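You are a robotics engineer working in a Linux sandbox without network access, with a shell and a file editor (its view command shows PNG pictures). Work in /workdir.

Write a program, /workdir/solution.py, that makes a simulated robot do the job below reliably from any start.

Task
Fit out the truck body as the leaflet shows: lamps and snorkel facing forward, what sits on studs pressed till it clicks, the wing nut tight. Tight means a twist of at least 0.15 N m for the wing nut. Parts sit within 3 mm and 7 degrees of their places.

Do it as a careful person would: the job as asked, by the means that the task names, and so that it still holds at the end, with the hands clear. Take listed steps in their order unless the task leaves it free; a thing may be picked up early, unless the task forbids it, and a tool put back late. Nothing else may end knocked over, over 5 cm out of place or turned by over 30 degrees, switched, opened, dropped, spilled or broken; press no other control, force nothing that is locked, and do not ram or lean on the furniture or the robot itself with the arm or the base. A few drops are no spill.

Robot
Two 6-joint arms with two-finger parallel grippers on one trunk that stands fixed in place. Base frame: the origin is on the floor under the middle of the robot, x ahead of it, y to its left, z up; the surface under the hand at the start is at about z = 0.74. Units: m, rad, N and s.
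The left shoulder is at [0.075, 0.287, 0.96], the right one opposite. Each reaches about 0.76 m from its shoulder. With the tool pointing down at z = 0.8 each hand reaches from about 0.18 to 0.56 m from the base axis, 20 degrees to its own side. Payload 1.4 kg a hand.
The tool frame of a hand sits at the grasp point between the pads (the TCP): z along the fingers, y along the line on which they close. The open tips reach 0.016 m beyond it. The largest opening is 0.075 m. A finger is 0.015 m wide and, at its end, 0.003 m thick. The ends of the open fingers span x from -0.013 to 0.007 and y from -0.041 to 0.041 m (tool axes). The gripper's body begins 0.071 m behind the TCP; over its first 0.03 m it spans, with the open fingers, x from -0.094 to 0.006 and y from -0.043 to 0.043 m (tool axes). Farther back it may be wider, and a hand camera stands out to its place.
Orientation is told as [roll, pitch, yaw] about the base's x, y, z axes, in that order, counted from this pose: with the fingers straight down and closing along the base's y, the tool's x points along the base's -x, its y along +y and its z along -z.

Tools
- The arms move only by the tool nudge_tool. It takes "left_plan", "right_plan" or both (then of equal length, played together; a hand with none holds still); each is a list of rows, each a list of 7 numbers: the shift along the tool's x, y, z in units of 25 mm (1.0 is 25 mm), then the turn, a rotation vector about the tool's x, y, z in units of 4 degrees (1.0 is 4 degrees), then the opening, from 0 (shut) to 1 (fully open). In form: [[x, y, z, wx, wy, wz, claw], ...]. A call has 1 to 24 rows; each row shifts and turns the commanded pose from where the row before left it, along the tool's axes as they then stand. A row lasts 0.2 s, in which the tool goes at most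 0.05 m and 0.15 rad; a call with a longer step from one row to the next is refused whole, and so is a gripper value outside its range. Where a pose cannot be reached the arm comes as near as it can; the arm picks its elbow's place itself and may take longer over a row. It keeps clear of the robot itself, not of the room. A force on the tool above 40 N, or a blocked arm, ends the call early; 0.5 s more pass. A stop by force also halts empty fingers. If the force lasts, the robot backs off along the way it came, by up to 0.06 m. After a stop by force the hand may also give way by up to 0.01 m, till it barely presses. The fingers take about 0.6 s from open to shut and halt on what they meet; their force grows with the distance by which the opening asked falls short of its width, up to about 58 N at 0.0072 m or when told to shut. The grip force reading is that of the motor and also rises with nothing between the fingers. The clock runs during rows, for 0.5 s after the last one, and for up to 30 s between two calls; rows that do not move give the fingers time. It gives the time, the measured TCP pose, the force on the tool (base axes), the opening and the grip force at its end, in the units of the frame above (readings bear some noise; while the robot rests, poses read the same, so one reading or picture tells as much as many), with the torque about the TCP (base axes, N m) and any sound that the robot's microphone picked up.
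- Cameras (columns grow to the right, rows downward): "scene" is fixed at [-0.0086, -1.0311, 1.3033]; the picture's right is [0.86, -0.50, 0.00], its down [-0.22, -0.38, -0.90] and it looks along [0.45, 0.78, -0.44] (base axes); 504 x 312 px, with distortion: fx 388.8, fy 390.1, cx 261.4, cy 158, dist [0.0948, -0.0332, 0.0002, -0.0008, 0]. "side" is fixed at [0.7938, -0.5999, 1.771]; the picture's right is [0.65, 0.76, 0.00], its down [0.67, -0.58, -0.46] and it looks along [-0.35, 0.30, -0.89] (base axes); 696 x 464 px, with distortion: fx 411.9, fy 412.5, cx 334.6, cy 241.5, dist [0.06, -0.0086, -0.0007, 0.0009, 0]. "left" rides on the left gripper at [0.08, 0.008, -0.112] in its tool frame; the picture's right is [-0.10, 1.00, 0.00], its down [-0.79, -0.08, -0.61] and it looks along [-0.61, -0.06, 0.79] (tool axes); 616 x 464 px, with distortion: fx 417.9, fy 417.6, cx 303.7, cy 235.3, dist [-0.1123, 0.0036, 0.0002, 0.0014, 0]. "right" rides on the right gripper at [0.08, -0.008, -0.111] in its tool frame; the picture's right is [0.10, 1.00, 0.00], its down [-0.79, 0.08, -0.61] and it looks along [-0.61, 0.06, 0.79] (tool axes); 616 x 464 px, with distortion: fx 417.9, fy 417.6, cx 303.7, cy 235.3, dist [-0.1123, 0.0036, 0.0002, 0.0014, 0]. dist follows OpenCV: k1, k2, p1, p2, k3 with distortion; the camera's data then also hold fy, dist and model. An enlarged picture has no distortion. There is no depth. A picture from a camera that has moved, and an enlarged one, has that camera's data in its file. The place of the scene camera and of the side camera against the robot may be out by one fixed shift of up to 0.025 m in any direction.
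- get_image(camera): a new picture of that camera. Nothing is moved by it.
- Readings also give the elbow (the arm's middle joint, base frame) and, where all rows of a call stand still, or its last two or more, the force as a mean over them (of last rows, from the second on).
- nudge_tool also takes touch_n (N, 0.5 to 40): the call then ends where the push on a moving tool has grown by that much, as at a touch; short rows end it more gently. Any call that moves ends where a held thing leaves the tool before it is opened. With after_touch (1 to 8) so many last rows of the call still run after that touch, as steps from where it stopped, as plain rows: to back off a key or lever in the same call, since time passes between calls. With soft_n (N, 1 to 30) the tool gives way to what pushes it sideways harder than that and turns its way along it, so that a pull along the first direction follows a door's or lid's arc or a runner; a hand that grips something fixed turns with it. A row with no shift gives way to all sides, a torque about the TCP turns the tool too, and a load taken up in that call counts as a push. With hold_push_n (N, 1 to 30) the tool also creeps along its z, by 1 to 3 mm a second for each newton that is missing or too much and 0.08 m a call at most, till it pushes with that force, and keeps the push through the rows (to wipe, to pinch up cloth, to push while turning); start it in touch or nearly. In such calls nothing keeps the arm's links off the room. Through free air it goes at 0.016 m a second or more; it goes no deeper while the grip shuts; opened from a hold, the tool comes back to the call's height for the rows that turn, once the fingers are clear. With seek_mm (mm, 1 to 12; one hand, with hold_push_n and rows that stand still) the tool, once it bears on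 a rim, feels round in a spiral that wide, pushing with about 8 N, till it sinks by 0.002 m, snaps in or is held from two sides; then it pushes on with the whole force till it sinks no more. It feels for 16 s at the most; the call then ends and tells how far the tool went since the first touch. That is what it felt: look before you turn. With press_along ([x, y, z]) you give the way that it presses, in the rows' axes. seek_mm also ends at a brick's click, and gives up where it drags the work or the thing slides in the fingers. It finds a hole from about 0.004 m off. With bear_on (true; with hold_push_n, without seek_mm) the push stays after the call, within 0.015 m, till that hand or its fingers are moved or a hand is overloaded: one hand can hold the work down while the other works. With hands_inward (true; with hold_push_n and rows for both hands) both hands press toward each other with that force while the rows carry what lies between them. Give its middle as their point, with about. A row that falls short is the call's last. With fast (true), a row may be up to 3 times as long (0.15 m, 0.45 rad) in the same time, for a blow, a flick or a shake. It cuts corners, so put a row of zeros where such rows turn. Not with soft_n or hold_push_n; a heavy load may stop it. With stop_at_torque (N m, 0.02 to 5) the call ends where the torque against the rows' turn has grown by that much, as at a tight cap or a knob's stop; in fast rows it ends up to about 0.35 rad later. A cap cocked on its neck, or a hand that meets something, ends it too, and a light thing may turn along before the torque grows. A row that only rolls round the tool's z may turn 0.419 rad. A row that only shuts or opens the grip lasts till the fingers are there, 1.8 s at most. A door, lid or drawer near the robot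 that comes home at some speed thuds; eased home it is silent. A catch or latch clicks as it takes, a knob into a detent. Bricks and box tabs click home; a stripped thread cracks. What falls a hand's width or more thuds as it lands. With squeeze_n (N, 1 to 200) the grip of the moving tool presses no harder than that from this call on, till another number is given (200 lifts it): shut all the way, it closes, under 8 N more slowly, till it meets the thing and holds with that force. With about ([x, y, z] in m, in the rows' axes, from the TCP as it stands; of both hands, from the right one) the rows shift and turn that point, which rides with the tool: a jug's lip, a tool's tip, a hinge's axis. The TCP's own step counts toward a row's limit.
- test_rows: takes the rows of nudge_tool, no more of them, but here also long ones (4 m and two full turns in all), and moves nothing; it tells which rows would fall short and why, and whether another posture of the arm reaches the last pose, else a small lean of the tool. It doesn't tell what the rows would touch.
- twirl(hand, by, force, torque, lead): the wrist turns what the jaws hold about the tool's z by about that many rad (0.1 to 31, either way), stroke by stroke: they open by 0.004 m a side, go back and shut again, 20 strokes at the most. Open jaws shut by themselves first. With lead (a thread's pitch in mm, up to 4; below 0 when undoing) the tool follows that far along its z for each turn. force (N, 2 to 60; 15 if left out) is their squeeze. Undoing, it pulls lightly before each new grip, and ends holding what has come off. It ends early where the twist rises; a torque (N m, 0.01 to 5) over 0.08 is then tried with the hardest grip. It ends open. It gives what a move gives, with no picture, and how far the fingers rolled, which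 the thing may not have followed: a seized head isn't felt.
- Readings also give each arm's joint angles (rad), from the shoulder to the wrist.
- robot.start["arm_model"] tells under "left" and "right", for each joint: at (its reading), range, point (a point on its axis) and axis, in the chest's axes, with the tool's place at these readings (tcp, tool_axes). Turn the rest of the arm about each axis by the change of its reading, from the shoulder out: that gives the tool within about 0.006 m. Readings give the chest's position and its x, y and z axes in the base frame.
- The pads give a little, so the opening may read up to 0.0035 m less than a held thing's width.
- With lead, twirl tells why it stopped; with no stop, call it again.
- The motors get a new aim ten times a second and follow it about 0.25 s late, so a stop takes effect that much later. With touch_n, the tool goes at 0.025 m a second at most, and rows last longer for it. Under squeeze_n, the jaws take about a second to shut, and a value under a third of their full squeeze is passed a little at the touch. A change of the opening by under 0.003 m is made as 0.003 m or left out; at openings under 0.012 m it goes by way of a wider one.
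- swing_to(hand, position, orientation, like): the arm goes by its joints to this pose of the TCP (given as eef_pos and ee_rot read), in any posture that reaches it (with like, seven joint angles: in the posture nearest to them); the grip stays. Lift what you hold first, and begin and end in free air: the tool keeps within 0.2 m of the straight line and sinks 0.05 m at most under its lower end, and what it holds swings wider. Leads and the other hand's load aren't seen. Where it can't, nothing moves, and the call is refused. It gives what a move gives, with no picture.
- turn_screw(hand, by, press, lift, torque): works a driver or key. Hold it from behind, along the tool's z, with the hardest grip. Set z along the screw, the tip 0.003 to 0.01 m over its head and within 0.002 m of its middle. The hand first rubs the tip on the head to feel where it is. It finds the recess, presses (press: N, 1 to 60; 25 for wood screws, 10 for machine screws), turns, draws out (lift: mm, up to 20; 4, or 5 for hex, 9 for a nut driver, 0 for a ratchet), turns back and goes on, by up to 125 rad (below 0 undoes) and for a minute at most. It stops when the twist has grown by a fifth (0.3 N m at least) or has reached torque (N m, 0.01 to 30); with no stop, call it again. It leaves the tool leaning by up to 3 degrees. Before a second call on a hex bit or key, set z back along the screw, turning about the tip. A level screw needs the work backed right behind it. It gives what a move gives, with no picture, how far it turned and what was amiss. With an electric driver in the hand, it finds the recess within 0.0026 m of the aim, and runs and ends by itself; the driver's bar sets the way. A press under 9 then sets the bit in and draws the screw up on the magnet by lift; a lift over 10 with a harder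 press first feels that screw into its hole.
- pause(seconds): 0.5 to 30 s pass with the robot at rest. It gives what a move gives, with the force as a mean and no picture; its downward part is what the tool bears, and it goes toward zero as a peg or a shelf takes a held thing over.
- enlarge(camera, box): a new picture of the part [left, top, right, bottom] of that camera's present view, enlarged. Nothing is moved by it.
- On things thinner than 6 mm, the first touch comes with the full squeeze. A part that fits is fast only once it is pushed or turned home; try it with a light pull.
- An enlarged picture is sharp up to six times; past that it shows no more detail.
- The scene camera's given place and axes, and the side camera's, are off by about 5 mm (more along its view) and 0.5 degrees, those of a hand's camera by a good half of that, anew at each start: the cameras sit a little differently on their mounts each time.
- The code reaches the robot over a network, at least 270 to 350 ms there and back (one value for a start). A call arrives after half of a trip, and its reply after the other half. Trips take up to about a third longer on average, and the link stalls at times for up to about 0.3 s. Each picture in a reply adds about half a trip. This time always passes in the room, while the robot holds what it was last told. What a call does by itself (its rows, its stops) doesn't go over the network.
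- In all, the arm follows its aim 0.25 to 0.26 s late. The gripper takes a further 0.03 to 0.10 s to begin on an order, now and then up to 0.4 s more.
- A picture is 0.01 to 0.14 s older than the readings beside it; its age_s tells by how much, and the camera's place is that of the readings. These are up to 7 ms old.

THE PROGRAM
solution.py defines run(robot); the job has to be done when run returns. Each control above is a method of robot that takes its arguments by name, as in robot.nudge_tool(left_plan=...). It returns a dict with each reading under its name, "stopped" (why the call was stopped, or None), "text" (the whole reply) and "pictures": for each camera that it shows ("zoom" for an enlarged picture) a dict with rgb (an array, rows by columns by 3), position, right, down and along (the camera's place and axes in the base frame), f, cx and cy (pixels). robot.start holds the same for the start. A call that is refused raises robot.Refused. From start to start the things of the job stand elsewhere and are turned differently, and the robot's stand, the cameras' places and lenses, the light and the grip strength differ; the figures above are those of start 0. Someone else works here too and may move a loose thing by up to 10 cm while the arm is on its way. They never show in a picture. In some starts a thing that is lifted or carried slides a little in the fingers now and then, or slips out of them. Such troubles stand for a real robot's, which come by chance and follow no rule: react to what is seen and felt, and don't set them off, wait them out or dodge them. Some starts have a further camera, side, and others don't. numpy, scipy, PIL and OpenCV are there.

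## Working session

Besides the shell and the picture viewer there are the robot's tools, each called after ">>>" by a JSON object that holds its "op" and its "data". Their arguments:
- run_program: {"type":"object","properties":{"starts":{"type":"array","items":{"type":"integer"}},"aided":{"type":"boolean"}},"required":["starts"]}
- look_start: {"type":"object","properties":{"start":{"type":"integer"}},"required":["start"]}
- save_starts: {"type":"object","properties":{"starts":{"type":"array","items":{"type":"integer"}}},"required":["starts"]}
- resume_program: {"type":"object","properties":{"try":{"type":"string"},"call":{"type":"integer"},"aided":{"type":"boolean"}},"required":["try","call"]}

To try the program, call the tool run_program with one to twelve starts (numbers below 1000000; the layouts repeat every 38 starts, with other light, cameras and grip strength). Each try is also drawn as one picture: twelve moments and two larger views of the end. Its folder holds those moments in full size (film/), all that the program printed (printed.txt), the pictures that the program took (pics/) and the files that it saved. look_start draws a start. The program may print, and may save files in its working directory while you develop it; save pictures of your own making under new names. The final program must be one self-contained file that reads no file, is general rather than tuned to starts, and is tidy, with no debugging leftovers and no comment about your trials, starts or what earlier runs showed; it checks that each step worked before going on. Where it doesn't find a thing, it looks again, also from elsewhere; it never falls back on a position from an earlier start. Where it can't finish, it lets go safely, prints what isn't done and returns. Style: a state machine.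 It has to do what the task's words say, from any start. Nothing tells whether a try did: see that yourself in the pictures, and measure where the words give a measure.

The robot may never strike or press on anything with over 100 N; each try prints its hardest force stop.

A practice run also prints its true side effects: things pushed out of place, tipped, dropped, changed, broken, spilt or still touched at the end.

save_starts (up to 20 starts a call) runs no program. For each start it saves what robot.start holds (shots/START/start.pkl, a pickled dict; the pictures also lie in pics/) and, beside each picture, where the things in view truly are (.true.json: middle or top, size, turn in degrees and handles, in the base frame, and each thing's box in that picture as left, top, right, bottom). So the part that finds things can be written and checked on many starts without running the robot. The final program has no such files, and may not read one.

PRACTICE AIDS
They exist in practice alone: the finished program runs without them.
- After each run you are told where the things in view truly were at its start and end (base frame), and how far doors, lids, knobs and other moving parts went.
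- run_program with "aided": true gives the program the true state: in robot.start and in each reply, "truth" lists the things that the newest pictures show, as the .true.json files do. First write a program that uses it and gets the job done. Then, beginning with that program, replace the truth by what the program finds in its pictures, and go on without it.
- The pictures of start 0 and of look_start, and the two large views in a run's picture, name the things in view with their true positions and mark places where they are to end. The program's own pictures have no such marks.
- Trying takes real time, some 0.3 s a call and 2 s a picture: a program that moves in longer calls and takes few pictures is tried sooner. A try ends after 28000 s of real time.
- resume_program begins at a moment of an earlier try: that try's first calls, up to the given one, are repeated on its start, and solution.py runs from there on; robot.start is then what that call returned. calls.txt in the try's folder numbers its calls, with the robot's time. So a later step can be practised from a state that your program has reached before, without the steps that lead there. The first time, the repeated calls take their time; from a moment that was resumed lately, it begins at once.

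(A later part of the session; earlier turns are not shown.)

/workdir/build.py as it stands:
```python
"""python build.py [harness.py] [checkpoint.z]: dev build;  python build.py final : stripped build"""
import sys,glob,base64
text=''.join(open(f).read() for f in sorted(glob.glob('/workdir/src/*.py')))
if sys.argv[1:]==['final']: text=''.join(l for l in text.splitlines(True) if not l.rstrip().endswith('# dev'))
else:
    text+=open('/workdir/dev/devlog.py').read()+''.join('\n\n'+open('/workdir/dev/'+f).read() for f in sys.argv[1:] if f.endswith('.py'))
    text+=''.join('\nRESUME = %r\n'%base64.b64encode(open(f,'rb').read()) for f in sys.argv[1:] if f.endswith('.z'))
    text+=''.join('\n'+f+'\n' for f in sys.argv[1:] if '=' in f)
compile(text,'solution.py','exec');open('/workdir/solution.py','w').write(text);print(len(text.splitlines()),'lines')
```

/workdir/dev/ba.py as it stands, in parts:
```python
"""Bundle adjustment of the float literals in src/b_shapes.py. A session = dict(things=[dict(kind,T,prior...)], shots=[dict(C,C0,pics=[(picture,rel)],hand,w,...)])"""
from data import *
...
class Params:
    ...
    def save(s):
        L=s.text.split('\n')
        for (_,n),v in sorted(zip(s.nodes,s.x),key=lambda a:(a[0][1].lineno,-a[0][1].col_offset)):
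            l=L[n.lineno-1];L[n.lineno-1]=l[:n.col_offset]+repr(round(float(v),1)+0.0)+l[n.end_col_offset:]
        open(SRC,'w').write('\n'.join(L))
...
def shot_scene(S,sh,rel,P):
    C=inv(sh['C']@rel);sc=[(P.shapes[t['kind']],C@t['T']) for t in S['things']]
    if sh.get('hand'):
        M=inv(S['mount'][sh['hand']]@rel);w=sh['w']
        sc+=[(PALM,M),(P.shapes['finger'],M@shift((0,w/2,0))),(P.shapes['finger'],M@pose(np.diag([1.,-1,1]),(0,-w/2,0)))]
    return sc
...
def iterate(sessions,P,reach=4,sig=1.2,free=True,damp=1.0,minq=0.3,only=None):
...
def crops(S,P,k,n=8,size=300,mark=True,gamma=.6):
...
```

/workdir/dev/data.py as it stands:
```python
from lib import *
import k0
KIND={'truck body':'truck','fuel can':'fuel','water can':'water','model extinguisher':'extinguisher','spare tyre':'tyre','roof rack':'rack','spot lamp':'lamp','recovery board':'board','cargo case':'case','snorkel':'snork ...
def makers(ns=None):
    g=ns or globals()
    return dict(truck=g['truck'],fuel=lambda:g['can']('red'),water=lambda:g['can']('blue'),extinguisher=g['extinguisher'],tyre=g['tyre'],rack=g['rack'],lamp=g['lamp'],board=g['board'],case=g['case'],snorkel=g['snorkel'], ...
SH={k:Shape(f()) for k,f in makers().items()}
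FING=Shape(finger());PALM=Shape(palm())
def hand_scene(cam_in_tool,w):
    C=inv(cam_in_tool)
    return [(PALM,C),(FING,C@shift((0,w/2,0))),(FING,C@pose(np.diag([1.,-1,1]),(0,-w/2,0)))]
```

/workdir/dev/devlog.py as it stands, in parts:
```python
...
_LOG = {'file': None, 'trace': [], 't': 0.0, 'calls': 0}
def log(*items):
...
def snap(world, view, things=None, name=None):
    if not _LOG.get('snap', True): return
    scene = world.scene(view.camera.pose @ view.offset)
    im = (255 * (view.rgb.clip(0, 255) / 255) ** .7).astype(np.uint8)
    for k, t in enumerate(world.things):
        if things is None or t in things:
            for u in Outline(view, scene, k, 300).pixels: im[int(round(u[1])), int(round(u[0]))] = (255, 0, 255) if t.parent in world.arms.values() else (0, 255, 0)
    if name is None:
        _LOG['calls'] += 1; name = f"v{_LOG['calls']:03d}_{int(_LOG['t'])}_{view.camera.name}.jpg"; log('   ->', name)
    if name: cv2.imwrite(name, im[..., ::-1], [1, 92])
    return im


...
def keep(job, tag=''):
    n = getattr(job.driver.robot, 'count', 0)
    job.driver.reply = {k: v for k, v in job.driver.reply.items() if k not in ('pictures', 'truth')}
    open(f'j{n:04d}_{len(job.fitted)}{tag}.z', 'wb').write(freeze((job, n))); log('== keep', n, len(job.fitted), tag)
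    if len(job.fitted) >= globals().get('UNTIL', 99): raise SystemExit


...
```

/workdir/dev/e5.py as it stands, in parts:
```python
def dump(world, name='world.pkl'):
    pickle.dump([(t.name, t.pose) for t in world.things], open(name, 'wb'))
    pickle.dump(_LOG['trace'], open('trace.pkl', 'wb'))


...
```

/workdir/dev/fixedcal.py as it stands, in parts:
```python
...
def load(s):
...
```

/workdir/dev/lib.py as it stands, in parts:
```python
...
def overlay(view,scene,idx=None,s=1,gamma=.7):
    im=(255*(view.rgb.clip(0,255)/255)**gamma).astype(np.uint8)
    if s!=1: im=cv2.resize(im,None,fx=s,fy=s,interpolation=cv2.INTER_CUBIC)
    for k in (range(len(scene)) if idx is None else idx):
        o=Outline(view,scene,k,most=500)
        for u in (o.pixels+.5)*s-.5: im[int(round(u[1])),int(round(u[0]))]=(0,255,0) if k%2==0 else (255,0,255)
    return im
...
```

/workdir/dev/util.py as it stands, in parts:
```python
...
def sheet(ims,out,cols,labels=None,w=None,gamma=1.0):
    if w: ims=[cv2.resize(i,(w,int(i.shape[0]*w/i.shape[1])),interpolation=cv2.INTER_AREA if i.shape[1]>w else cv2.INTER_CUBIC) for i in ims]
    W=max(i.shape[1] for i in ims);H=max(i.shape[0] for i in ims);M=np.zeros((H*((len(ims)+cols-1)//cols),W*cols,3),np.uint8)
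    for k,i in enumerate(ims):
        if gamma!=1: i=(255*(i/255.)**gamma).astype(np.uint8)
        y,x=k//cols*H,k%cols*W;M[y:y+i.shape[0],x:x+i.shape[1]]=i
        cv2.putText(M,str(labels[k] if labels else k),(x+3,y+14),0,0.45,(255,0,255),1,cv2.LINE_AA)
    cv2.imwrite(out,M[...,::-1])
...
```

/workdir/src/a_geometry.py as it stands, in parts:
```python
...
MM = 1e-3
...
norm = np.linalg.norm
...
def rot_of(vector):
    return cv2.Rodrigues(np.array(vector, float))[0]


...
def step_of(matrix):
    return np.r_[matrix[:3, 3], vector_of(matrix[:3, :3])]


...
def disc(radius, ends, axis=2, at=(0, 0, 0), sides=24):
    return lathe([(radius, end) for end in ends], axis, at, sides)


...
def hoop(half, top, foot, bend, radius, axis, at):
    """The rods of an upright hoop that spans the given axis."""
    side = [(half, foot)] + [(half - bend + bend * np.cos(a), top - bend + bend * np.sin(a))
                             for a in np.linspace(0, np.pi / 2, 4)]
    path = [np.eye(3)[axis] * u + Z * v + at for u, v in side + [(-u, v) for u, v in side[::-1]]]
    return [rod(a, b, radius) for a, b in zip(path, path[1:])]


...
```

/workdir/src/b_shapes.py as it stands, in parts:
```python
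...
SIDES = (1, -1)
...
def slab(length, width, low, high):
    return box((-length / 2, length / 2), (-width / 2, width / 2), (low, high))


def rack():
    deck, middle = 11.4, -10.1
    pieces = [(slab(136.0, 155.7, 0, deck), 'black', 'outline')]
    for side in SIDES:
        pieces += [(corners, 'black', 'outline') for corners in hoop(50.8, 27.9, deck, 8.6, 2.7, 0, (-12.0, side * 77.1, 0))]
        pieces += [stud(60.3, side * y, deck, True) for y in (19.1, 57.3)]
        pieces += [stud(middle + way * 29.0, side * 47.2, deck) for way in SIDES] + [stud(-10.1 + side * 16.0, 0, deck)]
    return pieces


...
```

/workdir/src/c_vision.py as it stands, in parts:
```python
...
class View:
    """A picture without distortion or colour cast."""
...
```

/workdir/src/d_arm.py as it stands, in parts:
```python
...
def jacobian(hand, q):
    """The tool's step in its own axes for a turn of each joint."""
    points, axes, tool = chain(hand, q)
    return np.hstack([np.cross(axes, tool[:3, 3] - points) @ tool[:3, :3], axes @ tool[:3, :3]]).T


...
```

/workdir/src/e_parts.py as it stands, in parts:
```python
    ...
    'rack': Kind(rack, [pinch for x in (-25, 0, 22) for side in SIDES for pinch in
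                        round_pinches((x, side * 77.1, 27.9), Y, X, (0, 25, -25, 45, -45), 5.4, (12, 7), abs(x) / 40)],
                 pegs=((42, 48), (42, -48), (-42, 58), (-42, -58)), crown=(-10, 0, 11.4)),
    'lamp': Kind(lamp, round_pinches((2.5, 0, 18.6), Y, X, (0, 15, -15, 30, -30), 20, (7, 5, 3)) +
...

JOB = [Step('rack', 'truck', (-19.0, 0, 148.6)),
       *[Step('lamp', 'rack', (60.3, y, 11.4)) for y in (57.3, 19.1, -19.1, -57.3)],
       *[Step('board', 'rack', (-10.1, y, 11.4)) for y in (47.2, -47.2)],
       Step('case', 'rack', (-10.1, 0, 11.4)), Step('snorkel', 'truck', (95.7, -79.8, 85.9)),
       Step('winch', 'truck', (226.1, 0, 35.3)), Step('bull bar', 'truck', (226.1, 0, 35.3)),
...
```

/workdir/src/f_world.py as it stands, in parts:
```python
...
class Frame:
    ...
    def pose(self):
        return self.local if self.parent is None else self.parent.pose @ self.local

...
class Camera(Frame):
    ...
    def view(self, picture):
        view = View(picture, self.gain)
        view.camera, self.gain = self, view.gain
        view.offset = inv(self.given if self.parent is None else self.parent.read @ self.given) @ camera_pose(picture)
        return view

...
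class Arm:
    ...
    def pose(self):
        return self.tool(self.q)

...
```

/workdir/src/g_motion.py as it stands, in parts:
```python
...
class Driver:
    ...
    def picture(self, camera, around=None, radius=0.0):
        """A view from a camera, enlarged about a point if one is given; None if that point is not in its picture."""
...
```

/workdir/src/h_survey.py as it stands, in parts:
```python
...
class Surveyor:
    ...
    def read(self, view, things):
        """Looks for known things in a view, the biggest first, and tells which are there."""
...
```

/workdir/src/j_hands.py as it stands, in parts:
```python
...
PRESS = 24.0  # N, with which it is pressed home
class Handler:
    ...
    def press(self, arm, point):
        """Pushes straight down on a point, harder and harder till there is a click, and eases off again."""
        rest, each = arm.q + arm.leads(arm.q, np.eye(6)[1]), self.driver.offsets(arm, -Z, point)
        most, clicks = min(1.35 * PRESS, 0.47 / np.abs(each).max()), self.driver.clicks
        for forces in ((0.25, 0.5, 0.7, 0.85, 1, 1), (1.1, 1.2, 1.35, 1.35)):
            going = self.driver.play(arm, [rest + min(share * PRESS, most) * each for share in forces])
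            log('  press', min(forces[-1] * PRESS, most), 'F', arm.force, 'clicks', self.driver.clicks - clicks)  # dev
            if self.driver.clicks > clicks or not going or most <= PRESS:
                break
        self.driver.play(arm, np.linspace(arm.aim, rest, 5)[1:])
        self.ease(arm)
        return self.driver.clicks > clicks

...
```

```bash
cd /workdir; export OMP_NUM_THREADS=1; cp src/b_shapes.py tmp/b_shapes_v1.py
python - <<'E'
def sub(f,a,b,n=1):
    s=open(f).read(); assert s.count(a)>=1,(f,a); open(f,'w').write(s.replace(a,b) if n==0 else s.replace(a,b,n))
sub('src/b_shapes.py','''    deck, middle = 11.4, -10.1
    pieces = [(slab(136.0, 155.7, 0, deck), 'black', 'outline')]
    for side in SIDES:
''','''    deck, under, middle, rear, foot = 11.9, 9.2, -10.1, -56.0, 14.0
    pieces = [(slab(136.5, 155.7, under, deck), 'black', 'outline')]
    for side in SIDES:
        pieces += [(slab(foot, foot, 0, under) + (x, side * y, 0), 'black', 'outline') for x, y in ((rear, 58), (rear + 843 / 10, 48))]
        pieces += [(disc(2.6, (-1 / 20, 1), at=(x, side * y, 0), sides=12), 'shade', 'outline') for x, y in ((rear, 58), (rear + 843 / 10, 48))]  # dev
''')
sub('src/b_shapes.py','hoop(50.8, 27.9,','hoop(50.8, 29.0,')
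E
cat > dev/t13.py <<'E'
from ba import *
import json
def pic(n):
    p=json.load(open(f'/workdir/runs/036_start19/pics/{n}_zoom.json'));p['rgb']=cv2.imread(f'/workdir/runs/036_start19/pics/{n}_zoom.png')[...,::-1].copy();return p
def pnp(p,obj,img):
    K=np.array([[p['f'],0,p['cx']-.5],[0,p['f'],p['cy']-.5],[0,0,1]]);ok,r,t=cv2.solvePnP(np.array(obj,float)*MM,np.array(img,float)*p['rgb'].shape[1]/800,K,None,flags=cv2.SOLVEPNP_SQPNP);return pose(rot_of(r.ravel()),t.ravel())
P=Params();S=[];ims=[]
def sess(p,T): S.append(dict(things=[dict(kind='rack',T=T)],shots=[dict(C=np.eye(4),C0=np.eye(4),pics=[(p,np.eye(4))],sig=[1e-5]*6)]))
p=pic(153);sess(p,pnp(p,[(68,-78,12),(68,78,12),(60.3,-57.3,18),(60.3,57.3,18),(-39,-47.2,18),(-39,47.2,18),(19,47.2,18),(28,48,0)],np.array([(120,826),(715,841),(202,797),(630,808),(231,762),(554,769),(575,792),(585,863)])-(0,528)))
p=pic(136);sess(p,pnp(p,[(68,-78,12),(68,78,12),(60.3,-57.3,18),(60.3,57.3,18),(-39,-47.2,18),(-39,47.2,18),(19,47.2,18)],[(127,314),(712,315),(207,281),(629,283),(235,224),(551,226),(575,258)]))
p=pic(158);sess(p,pnp(p,[(-68,-78,9),(-68,78,9),(68,-78,9),(-56,-58,0),(-56,58,0),(28.3,-48,0)],np.array([(251,1534),(726,1306),(29,1088),(294,1465),(654,1292),(196,1172)])-(0,1056)))
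for s in S:
    sh=s['shots'][0];v=View(sh['pics'][0][0]);ims.append(overlay(v,shot_scene(s,sh,np.eye(4),P),s=1.5));print(step_of(s['things'][0]['T']))
pickle.dump(S,open('/workdir/R.pkl','wb'));sheet(ims,'/workdir/tmp/a.png',2)
E
rm -f tmp/a.png; cd dev; python t13.py
```

```text
[ 0.09 -0.16  1.03  1.39  1.43 -1.05]
[ 0.09 -0.12  1.05  1.42  1.44 -1.06]
[-0.02 -0.2   0.58  0.23  0.07 -2.02]
```

View /workdir/tmp/a.png

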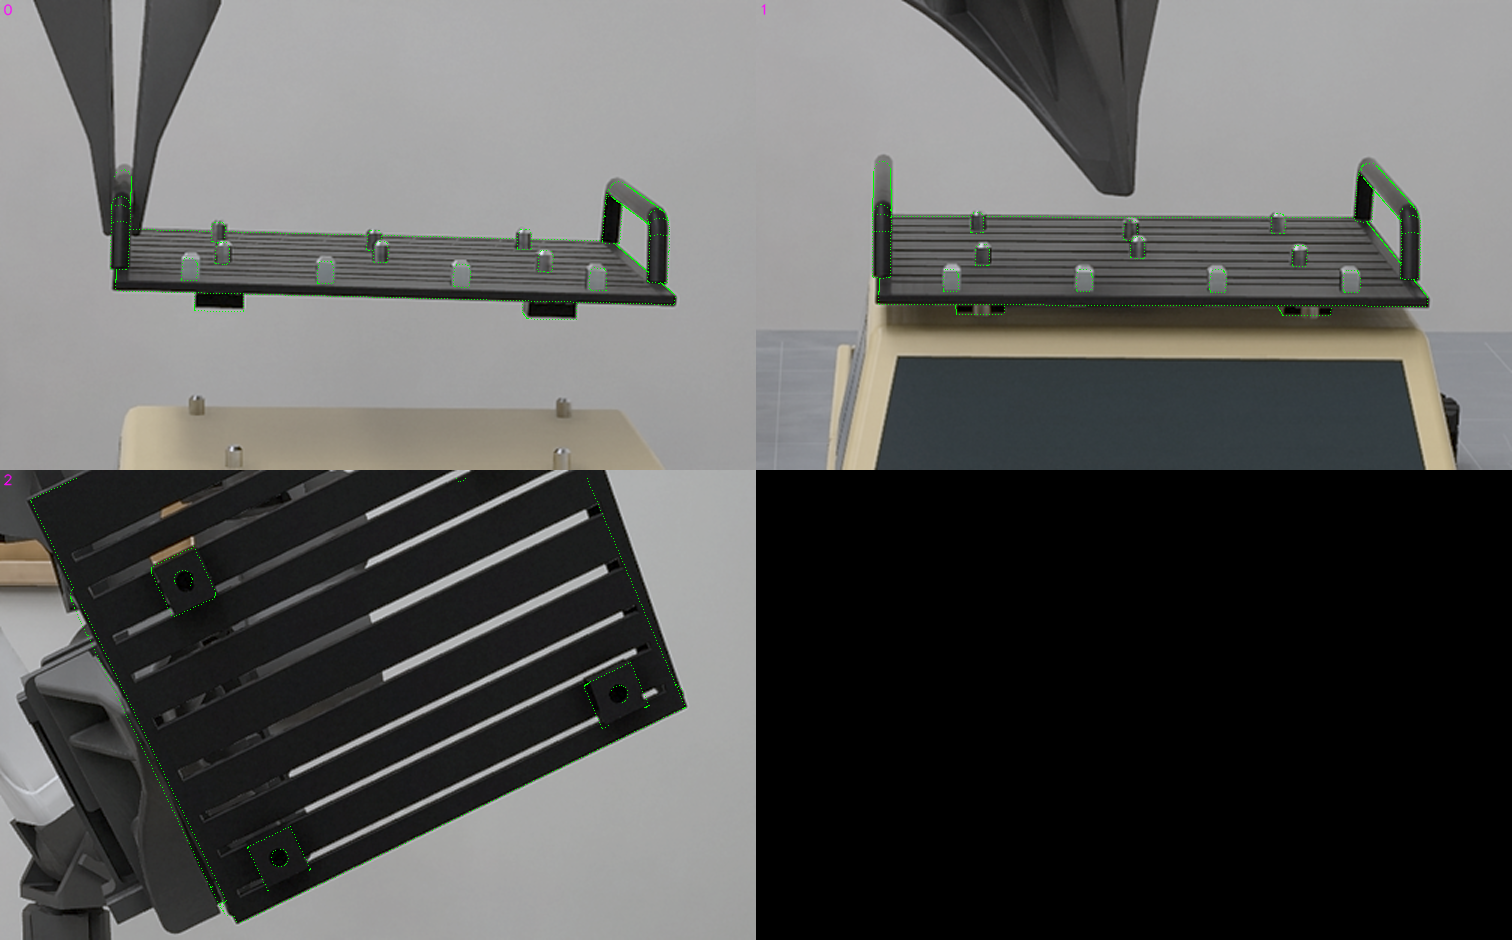

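```bash
cd /workdir/dev; export OMP_NUM_THREADS=2; cat > t14.py <<'E'
from ba import *
SS=[pickle.load(open(f'/workdir/{n}.pkl','rb')) for n in ('S0','F','R')];P=Params();ALL=[s for S in SS for s in (S if isinstance(S,list) else [S])]
for _ in range(4): iterate(SS[2],P,12,5,free=False,minq=.1)
for r,s in ((7,3),(5,2),(4,1.5),(4,1.2),(3,1)): iterate(ALL,P,r,s,damp=2.0,only=['rack'],minq=.2)
P.save()
for n,S in zip(('S0','F','R'),SS): pickle.dump(S,open(f'/workdir/{n}.pkl','wb'))
print([(n.lineno,round(a,1),round(b,1),round(c,2)) for (f,n),a,b,c in zip(P.nodes,P.x0.tolist(),P.x.tolist(),P.sd.tolist()) if f=='rack'])
ims=[]
for s in SS[2]:
    sh=s['shots'][0];v=View(sh['pics'][0][0]);ims.append(overlay(v,shot_scene(s,sh,np.eye(4),P),s=1.3))
k=[i for i,t in enumerate(SS[0]['things']) if t['kind']=='rack'][0]
ims+=crops(SS[0],P,k,3,420)
sheet(ims,'/workdir/tmp/a.png',3)
E
rm -f ../tmp/a.png; time python t14.py | cut -c1-330
```

```text
rack:0.88/0.80 dmax 0.00
rack:0.89/0.76 dmax 0.00
rack:0.89/0.79 dmax 0.00
rack:0.89/0.79 dmax 0.00
grid:0.87/0.00 truck:0.84/0.49 rack:0.88/0.74 lamp:0.80/0.54 case:0.85/0.37 snorkel:0.89/0.24 bull_bar:0.88/0.89 finger:0.86/0.33 board:0.83/0.44 winch:0.80/0.45 fuel:0.83/0.33 tyre:0.87/0.86 water:0.86/0.26 cooler:0.87/0.43 nut:0.83/0.45 extinguisher:0.81/0.35 dmax 1.14
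grid:0.87/0.00 truck:0.81/0.39 rack:0.87/0.49 lamp:0.78/0.37 case:0.84/0.32 snorkel:0.87/0.19 winch:0.78/0.36 bull_bar:0.82/0.76 finger:0.85/0.26 board:0.81/0.32 fuel:0.82/0.28 tyre:0.84/0.77 water:0.85/0.20 cooler:0.85/0.40 nut:0.81/0.42 extinguisher:0.79/0.37 dmax 0.72
grid:0.87/0.00 truck:0.79/0.36 rack:0.85/0.43 lamp:0.76/0.31 case:0.83/0.30 snorkel:0.87/0.18 bull_bar:0.76/0.70 finger:0.84/0.23 board:0.79/0.27 winch:0.77/0.32 fuel:0.81/0.26 tyre:0.80/0.71 water:0.84/0.19 cooler:0.83/0.36 nut:0.79/0.40 extinguisher:0.78/0.37 dmax 0.99
grid:0.87/0.00 truck:0.77/0.34 rack:0.84/0.41 lamp:0.75/0.29 case:0.82/0.31 snorkel:0.86/0.18 bull_bar:0.72/0.62 finger:0.83/0.22 board:0.78/0.25 winch:0.76/0.29 fuel:0.80/0.25 tyre:0.77/0.65 water:0.84/0.19 cooler:0.82/0.32 nut:0.77/0.37 extinguisher:0.76/0.36 dmax 0.77
grid:0.87/0.00 truck:0.76/0.32 rack:0.82/0.38 lamp:0.74/0.27 case:0.81/0.31 snorkel:0.86/0.18 bull_bar:0.67/0.56 finger:0.82/0.21 board:0.77/0.23 winch:0.75/0.27 fuel:0.79/0.24 tyre:0.73/0.61 water:0.83/0.17 cooler:0.80/0.31 nut:0.75/0.35 extinguisher:0.75/0.36 dmax 0.20
[(92, 11.9, 10.9, 0.07), (92, 9.2, 8.0, 0.06), (92, 14.0, 13.8, 0.1), (92, 10.1, 10.2, 0.03), (92, 56.0, 52.7, 0.13), (93, 136.5, 136.5, 0.04), (93, 155.7, 157.4, 0.05), (98, 60.3, 60.3, 0.03), (96, 2.6, 2.7, 0.1), (97, 50.8, 51.0, 0.04), (97, 29.0, 28.8, 0.07), (97, 8.6, 9.0, 0.07), (97, 2.7, 2.8, 0.01), (98, 19.1, 19.0, 0.03),
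real	2m31.391s
user	3m41.166s
sys	0m1.289s
```

View /workdir/tmp/a.png

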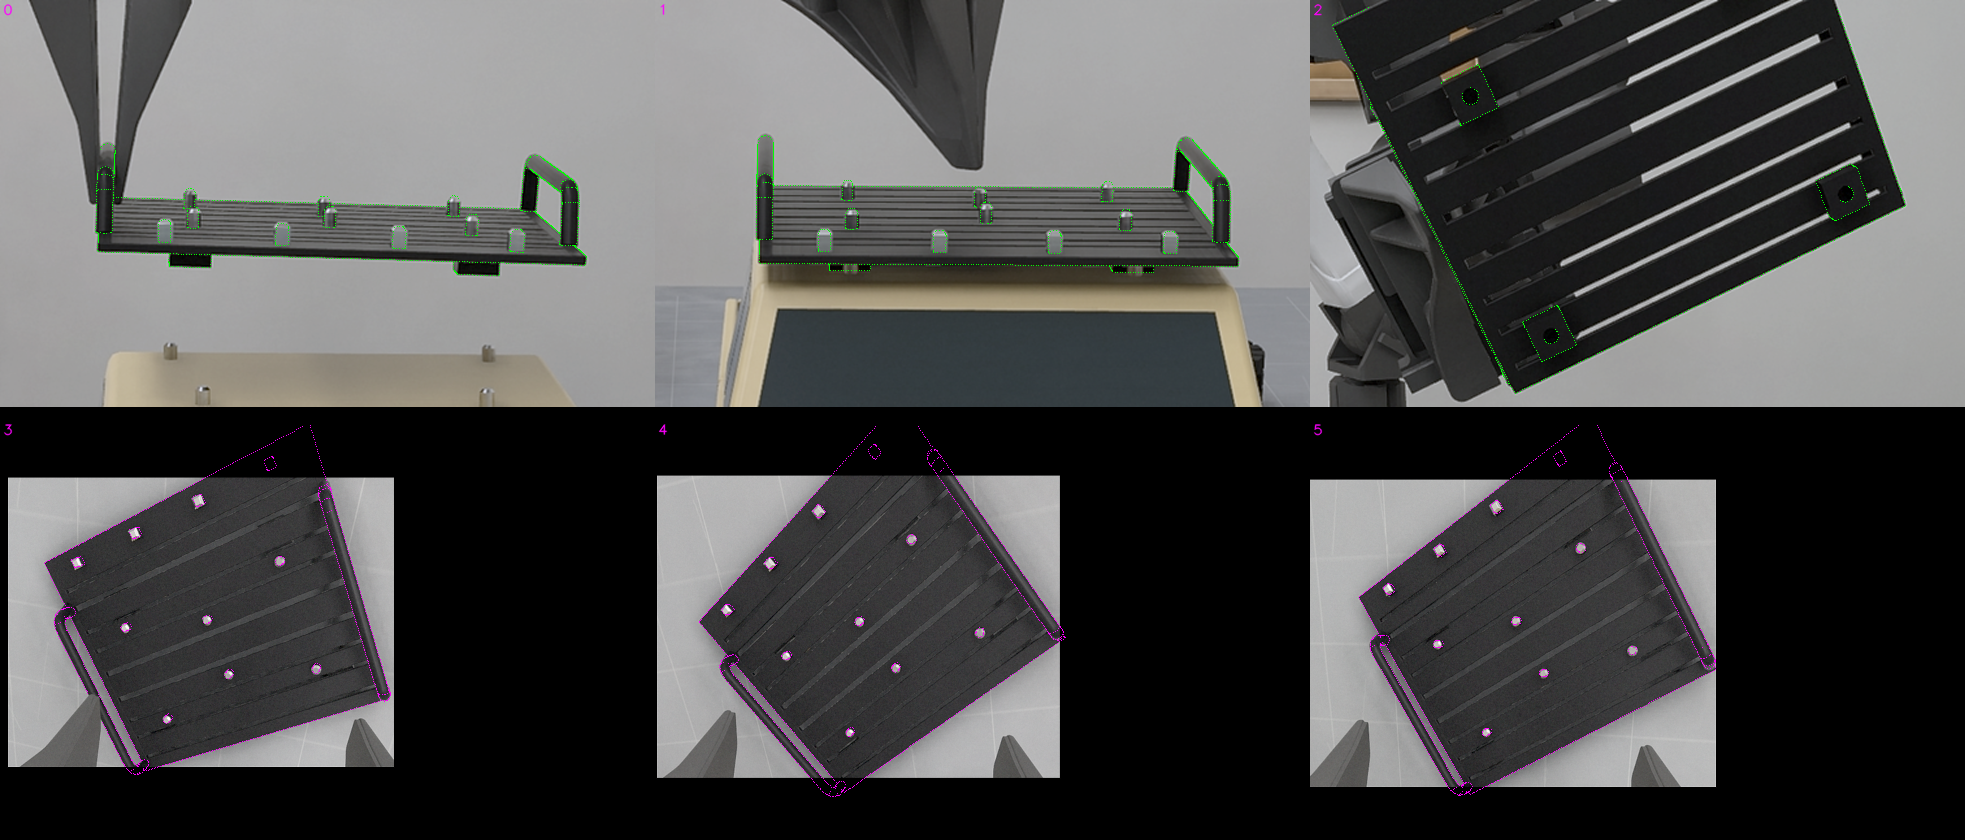

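```bash
cd /workdir; export OMP_NUM_THREADS=1; sed -n '/^def rack/,/^def lamp/p' src/b_shapes.py
python - <<'E'
def sub(f,a,b,n=1):
    s=open(f).read(); assert s.count(a)>=1,(f,a); open(f,'w').write(s.replace(a,b) if n==0 else s.replace(a,b,n))
sub('src/e_parts.py',"side * 77.1, 27.9), Y, X, (0, 25, -25, 45, -45), 5.4,","side * 77.1, 28.8), Y, X, (0, 25, -25, 45, -45), 5.6,")
sub('src/e_parts.py',"pegs=((42, 48), (42, -48), (-42, 58), (-42, -58)), crown=(-10, 0, 11.4))","pegs=((31.6, 48), (31.6, -48), (-52.7, 58), (-52.7, -58)), crown=(-10, 0, 11))")
sub('src/e_parts.py',"(-19.0, 0, 148.6)","(-8.5, 0, 149.0)")
sub('src/e_parts.py',", 11.4)) for y in (57.3, 19.1, -19.1, -57.3)",", 11)) for y in (57, 19, -19, -57)")
sub('src/e_parts.py',"(-10.1, y, 11.4)","(-10.2, y, 11)")
sub('src/e_parts.py',"(-10.1, 0, 11.4)","(-10.2, 0, 11)")
sub('src/j_hands.py',"most, clicks = min(1.35 * PRESS, 0.47 / np.abs(each).max()), self.driver.clicks","most, clicks = min(1.35 * PRESS, 0.084 / norm(jacobian(arm.hand, arm.q)[:3] @ each)), self.driver.clicks")
sub('dev/devlog.py',"""    if name: cv2.imwrite(name, im[..., ::-1], [1, 92])
""","""    if name: cv2.imwrite(name, im[..., ::-1], [1, 85])
    if name and globals().get('DUMP', True):
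        arm = view.camera.parent
        pickle.dump(dict(pic={**view.picture, 'rgb': cv2.imencode('.jpg', np.ascontiguousarray(view.picture['rgb']), [1, 97])[1]}, C=view.camera.pose, rel=view.offset, gain=view.gain,
                         mount=view.camera.local, hand=arm and arm.hand, w=arm and arm.width, grid=world.grid and world.grid.pose, truth=_LOG.get('truth'), t=_LOG['t'], q=arm and arm.q,
                         arms={h: (a.pose, a.width) for h, a in world.arms.items()},
                         things=[(t.slots.start, t.name, t.pose, 'held' if isinstance(t.parent, Arm) else t.parent and t.parent.slots.start) for t in world.things]), open(name[:-3] + 'pk', 'wb'))
""")
sub('dev/devlog.py',"if len(job.fitted) >= globals().get('UNTIL', 99): raise","if len(job.fitted) >= globals().get('UNTIL', 99) or sum(job.failures.values()) >= globals().get('FAILS', 99): raise")
E
cat > dev/g.sh <<'E'
#!/bin/bash
# g.sh run [pattern]: the main events of a run
grep -nE "${2:-TROUBLE|PLAN|TAKE|FIT|ENTERED|LEFT|POKE|PUT|!!|keep|press|Error}" /workdir/runs/$1*/log.txt | sed 's/^.*log.txt://; s/; the commanded.*//' | cut -c1-${3:-175}
E
chmod +x dev/g.sh; python build.py FAILS=3
```

```text
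def rack():
    deck, under, middle, rear, foot = 10.9, 8.0, -10.2, -52.7, 13.8
    pieces = [(slab(136.5, 157.4, under, deck), 'black', 'outline')]
    for side in SIDES:
        pieces += [(slab(foot, foot, 0, under) + (x, side * y, 0), 'black', 'outline') for x, y in ((rear, 58), (rear + 843 / 10, 48))]
        pieces += [(disc(2.7, (-1 / 20, 1), at=(x, side * y, 0), sides=12), 'shade', 'outline') for x, y in ((rear, 58), (rear + 843 / 10, 48))]  # dev
        pieces += [(corners, 'black', 'outline') for corners in hoop(51.0, 28.8, deck, 9.0, 2.8, 0, (-12.1, side * 77.0, 0))]
        pieces += [stud(60.3, side * y, deck, True) for y in (19.0, 57.2)]
        pieces += [stud(middle + way * 29.1, side * 47.1, deck) for way in SIDES] + [stud(-10.1 + side * 16.0, 0, deck)]
    return pieces


def lamp():
2630 lines
```

>>> {"op": "run_program", "data": {"starts": [2,19], "aided": true}}

```text
start 2: the program ran to its end; ended at 398 s after 178 calls; force stops 0; side effects: none; picture: runs/037_start2/film.png
truly, at the start (base frame, m): truck body middle [0.411, -0.044, 0.818], turned -89.0 degrees; fuel can middle [0.55, 0.079, 0.763], turned -67.0 degrees; water can middle [0.576, 0.246, 0.763], turned 121.0 degrees; model extinguisher middle [0.23, 0.434, 0.763], turned -117.0 degrees; spare tyre middle [0.509, 0.364, 0.757], turned 22.0 degrees; roof rack middle [0.55, -0.423, 0.756], turned -121.0 degrees; spot lamp middle [0.39, -0.375, 0.747], turned -137.0 degrees; spot lamp middle [0.253, -0.127, 0.747], turned 36.0 degrees; spot lamp middle [0.367, -0.329, 0.747], turned 18.0 degrees; spot lamp middle [0.602, -0.217, 0.747], turned 121.0 degrees; recovery board middle [0.21, 0.04, 0.756], turned -72.0 degrees; recovery board middle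 [0.258, 0.056, 0.756], turned -72.0 degrees; cargo case middle [0.245, -0.198, 0.754], turned -2.0 degrees; snorkel middle [0.25, -0.491, 0.748], turned 116.0 degrees; winch middle [0.295, -0.367, 0.751], turned 128.0 degrees; bull bar middle [0.408, -0.527, 0.778], turned 9.0 degrees
truly, at the end (base frame, m): truck body middle [0.411, -0.044, 0.818], turned -89.0 degrees; fuel can middle [0.55, 0.079, 0.763], turned -67.0 degrees; water can middle [0.576, 0.246, 0.763], turned 121.0 degrees; model extinguisher middle [0.23, 0.434, 0.763], turned -117.0 degrees; spare tyre middle [0.509, 0.364, 0.757], turned 22.0 degrees; roof rack middle [0.411, -0.037, 0.907], turned -89.0 degrees; spot lamp middle [0.39, -0.375, 0.747], turned -137.0 degrees; spot lamp middle [0.253, -0.127, 0.747], turned 36.0 degrees; spot lamp middle [0.367, -0.329, 0.747], turned 18.0 degrees; spot lamp middle [0.602, -0.217, 0.747], turned 121.0 degrees; recovery board middle [0.21, 0.04, 0.756], turned -72.0 degrees; recovery board middle [0.258, 0.056, 0.756], turned -72.0 degrees; cargo case middle [0.245, -0.198, 0.754], turned -2.0 degrees; snorkel middle [0.25, -0.491, 0.748], turned 116.0 degrees; winch middle [0.295, -0.367, 0.751], turned 128.0 degrees; bull bar middle [0.408, -0.527, 0.778], turned 9.0 degrees
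t 397.6 cpu 140 pics 85 fitted 0 failures 3

start 19: the program ran to its end; ended at 538 s after 224 calls; force stops 0; side effects: none; picture: runs/037_start19/film.png
truly, at the start (base frame, m): truck body middle [0.415, -0.045, 0.818], turned -91.0 degrees; fuel can middle [0.226, 0.231, 0.763], turned 135.0 degrees; water can middle [0.38, 0.421, 0.763], turned -165.0 degrees; model extinguisher middle [0.278, -0.101, 0.763], turned 120.0 degrees; spare tyre middle [0.538, 0.336, 0.757], turned -104.0 degrees; roof rack middle [0.47, -0.429, 0.756], turned 125.0 degrees; spot lamp middle [0.216, -0.197, 0.747], turned -153.0 degrees; spot lamp middle [0.219, -0.094, 0.747], turned -69.0 degrees; spot lamp middle [0.242, -0.297, 0.747], turned 118.0 degrees; spot lamp middle [0.264, -0.209, 0.747], turned -89.0 degrees; recovery board middle [0.209, 0.122, 0.756], turned -81.0 degrees; recovery board middle [0.258, 0.129, 0.756], turned -81.0 degrees; cargo case middle [0.241, -0.016, 0.754], turned 119.0 degrees; snorkel middle [0.254, -0.429, 0.748], turned 150.0 degrees; winch middle [0.585, -0.227, 0.751], turned 150.0 degrees; bull bar middle [0.275, -0.552, 0.748], turned -102.0 degrees
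truly, at the end (base frame, m): truck body middle [0.415, -0.045, 0.818], turned -91.0 degrees; fuel can middle [0.226, 0.231, 0.763], turned 135.0 degrees; water can middle [0.38, 0.421, 0.763], turned -165.0 degrees; model extinguisher middle [0.278, -0.101, 0.763], turned 120.0 degrees; spare tyre middle [0.538, 0.336, 0.757], turned -104.0 degrees; roof rack middle [0.415, -0.037, 0.906], turned -91.0 degrees; spot lamp middle [0.216, -0.197, 0.747], turned -153.0 degrees; spot lamp middle [0.219, -0.094, 0.747], turned -69.0 degrees; spot lamp middle [0.471, -0.098, 0.916], turned -91.0 degrees; spot lamp middle [0.264, -0.209, 0.747], turned -89.0 degrees; recovery board middle [0.209, 0.122, 0.756], turned -81.0 degrees; recovery board middle [0.258, 0.129, 0.756], turned -81.0 degrees; cargo case middle [0.241, -0.016, 0.754], turned 119.0 degrees; snorkel middle [0.253, -0.427, 0.748], turned 151.0 degrees; winch middle [0.585, -0.227, 0.751], turned 150.0 degrees; bull bar middle [0.275, -0.552, 0.748], turned -102.0 degrees
t 537.9 cpu 222 pics 101 fitted 2 failures 3
```

```bash
cd /workdir; dev/g.sh 037_start2 | head -60; echo; dev/g.sh 037_start19 | head -60
```

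```text
219: 184.1 == keep 60 0 
220: 184.1 PLAN rack direct 0.22 best 0.22 further 0.00 take 0.00 final 0.19 1
221: 184.1 TAKE rack right (0, -77.1, 28.8) [0 1 0] lean 7.31 q [-0.14 0.89 1.37 0.91 1.46 -1.17]
249: 219.8 FIT rack right lean 7.90 q [0.78 0.50 1.42 1.19 1.46 -0.82]
278: 242.7 ENTERED rack 0
283: 248.0 LEFT rack True False [-0.46 -0.03 0.65 0.19 -0.37 -0.20] TRUE [-5.6, -6.9, 1.1] c [0.41, -0.037, 0.907] yaw -89.0 tilt 0 z [0.891, 0.923]
284: 248.0 POKE rack right lean 9.94
301: 262.9   press 19.99 F [-0.09 -0.09 20.64] clicks 0
306: 267.9 LEFT rack True False [0.35 0.24 1.59 0.07 -0.33 0.09] TRUE [-4.8, -6.2, 0.0] c [0.411, -0.037, 0.907] yaw -89.0 tilt 0 z [0.891, 0.923]
307: 267.9 TROUBLE check the rack did not click
308: 267.9 == keep 102 0 
309: 267.9 PLAN rack direct 0.42 best 0.42 further 0.00 take 0.19 final 0.19 1
310: 267.9 TAKE rack right (0, -77.1, 28.8) [0 1 0] lean 7.22 q [0.78 0.50 1.40 1.21 1.47 -0.82]
342: 289.6 FIT rack right lean 7.75 q [0.78 0.49 1.42 1.20 1.46 -0.83]
372: 307.4 ENTERED rack 0
377: 312.6 LEFT rack True False [0.32 -0.01 1.42 0.02 -0.55 0.19] TRUE [-4.6, -6.4, 0.1] c [0.411, -0.037, 0.907] yaw -89.0 tilt 0 z [0.891, 0.923]
378: 312.6 POKE rack right lean 9.69
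395: 329.2   press 19.99 F [-1.23 -1.05 20.76] clicks 0
400: 334.3 LEFT rack True False [0.59 0.53 1.48 0.09 -0.35 0.31] TRUE [-5.1, -6.1, -0.0] c [0.411, -0.037, 0.907] yaw -89.0 tilt 0 z [0.891, 0.923]
401: 334.3 TROUBLE check the rack did not click
402: 334.3 == keep 141 0 
403: 334.3 PLAN rack direct 0.42 best 0.42 further 0.00 take 0.19 final 0.19 1
404: 334.3 TAKE rack right (0, -77.1, 28.8) [0 1 0] lean 7.20 q [0.78 0.50 1.40 1.21 1.47 -0.83]
437: 357.7 FIT rack right lean 7.96 q [0.77 0.49 1.42 1.20 1.46 -0.83]
465: 372.2 ENTERED rack 0
470: 377.6 LEFT rack True False [-0.26 -0.03 1.02 0.16 -0.53 -0.23] TRUE [-5.5, -7.1, 0.4] c [0.41, -0.037, 0.907] yaw -89.0 tilt 0 z [0.891, 0.923]
471: 377.6 POKE rack right lean 9.80
487: 392.5   press 19.99 F [-0.16 -0.20 20.58] clicks 0
492: 397.6 LEFT rack True False [0.41 0.29 1.53 0.16 -0.45 0.09] TRUE [-4.8, -6.5, -0.2] c [0.411, -0.037, 0.907] yaw -89.0 tilt 0 z [0.891, 0.923]
493: 397.6 TROUBLE check the rack did not click
494: 397.6 == keep 178 0 

254: 246.3 == keep 68 0 
255: 246.3 PLAN rack direct 0.20 best 0.20 further 0.00 take 0.00 final 0.17 1
256: 246.3 TAKE rack right (0, -77.1, 28.8) [0 1 0] lean 6.66 q [-0.21 1.04 1.09 0.89 1.64 0.70]
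279: 281.0 FIT rack right lean 7.25 q [0.81 0.45 1.48 1.07 1.48 -0.76]
310: 305.3 ENTERED rack 0
315: 310.5 LEFT rack True False [-0.28 0.15 1.23 0.01 -0.83 -0.05] TRUE [-5.4, -1.1, 0.4] c [0.415, -0.037, 0.907] yaw -91.0 tilt 0 z [0.891, 0.923]
316: 310.5 POKE rack right lean 9.49
332: 325.5   press 19.21 F [-2.64 -2.52 19.91] clicks 0
337: 330.6 LEFT rack True False [0.55 0.48 1.40 0.17 -0.49 0.22] TRUE [-5.5, -0.4, 0.1] c [0.415, -0.037, 0.907] yaw -91.0 tilt 0 z [0.891, 0.923]
338: 330.6 TROUBLE check the rack did not click
339: 330.6 == keep 109 0 
340: 330.6 PLAN rack direct 0.38 best 0.38 further 0.00 take 0.17 final 0.17 1
341: 330.6 TAKE rack right (0, -77.1, 28.8) [0 1 0] lean 7.04 q [0.82 0.45 1.47 1.08 1.48 -0.76]
375: 353.3 FIT rack right lean 7.73 q [0.81 0.45 1.48 1.07 1.46 -0.76]
406: 369.9 ENTERED rack 0
411: 375.2 LEFT rack True False [0.72 0.07 1.97 -0.25 -0.91 0.31] TRUE [-5.2, -1.4, -0.5] c [0.415, -0.038, 0.907] yaw -91.0 tilt 0 z [0.891, 0.923]
412: 375.2 POKE rack right lean 9.25
428: 390.5   !! nudge_tool None ['heard: snap']
429: 390.5   press 19.45 F [-2.01 -1.71 20.31] clicks 1
434: 395.6 LEFT rack True True [0.92 0.24 0.13 0.21 -0.42 0.26] TRUE [-5.2, -0.1, 0.3] c [0.415, -0.037, 0.906] yaw -91.0 tilt 0 z [0.89, 0.922]
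435: 395.6 == keep 147 1 
436: 395.6 PLAN lamp direct 2.62 best 2.62 further 0.00 take 0.00 final 0.32 1
437: 395.6 TAKE lamp right (2.5, 0, 18.6) [0 0.97 0.26] lean 37.47 q [-0.43 0.78 2.11 0.80 1.26 0.38]
462: 430.9 FIT lamp right lean 55.28 q [0.22 0.25 1.94 0.31 0.74 -1.19]
487: 457.6   !! nudge_tool None ['heard: snap']
488: 457.6   press 13.19 F [-5.02 -1.73 15.65] clicks 1
489: 460.5 ENTERED lamp 0
493: 465.8 LEFT lamp True True [-0.92 0.14 -0.70 -0.81 -4.59 -1.29] TRUE [-4.5, -1.4, 1.3] c [0.471, -0.098, 0.916] yaw -91.0 tilt 0 z [0.901, 0.93]
494: 465.8 == keep 182 2 
495: 465.8 PLAN lamp direct 3.41 best 3.41 further 0.00 take 0.00 final 0.28 211
496: 465.8 TAKE lamp right (2.5, 0, 18.6) [0 0.97 -0.26] lean 22.33 q [1.13 0.77 1.84 0.84 1.71 -0.44]
522: 501.8 TROUBLE fetch the fingers missed the lamp
523: 501.8 == keep 202 2 
524: 501.8 PLAN lamp direct 3.40 best 3.40 further 0.00 take 0.00 final 0.27 211
525: 501.8 TAKE lamp right (2.5, 0, 18.6) [0 0.97 -0.26] lean 22.17 q [1.14 0.76 1.85 0.85 1.70 -0.44]
553: 532.5 TROUBLE fetch the fingers missed the lamp
554: 537.9 == keep 224 2 
```

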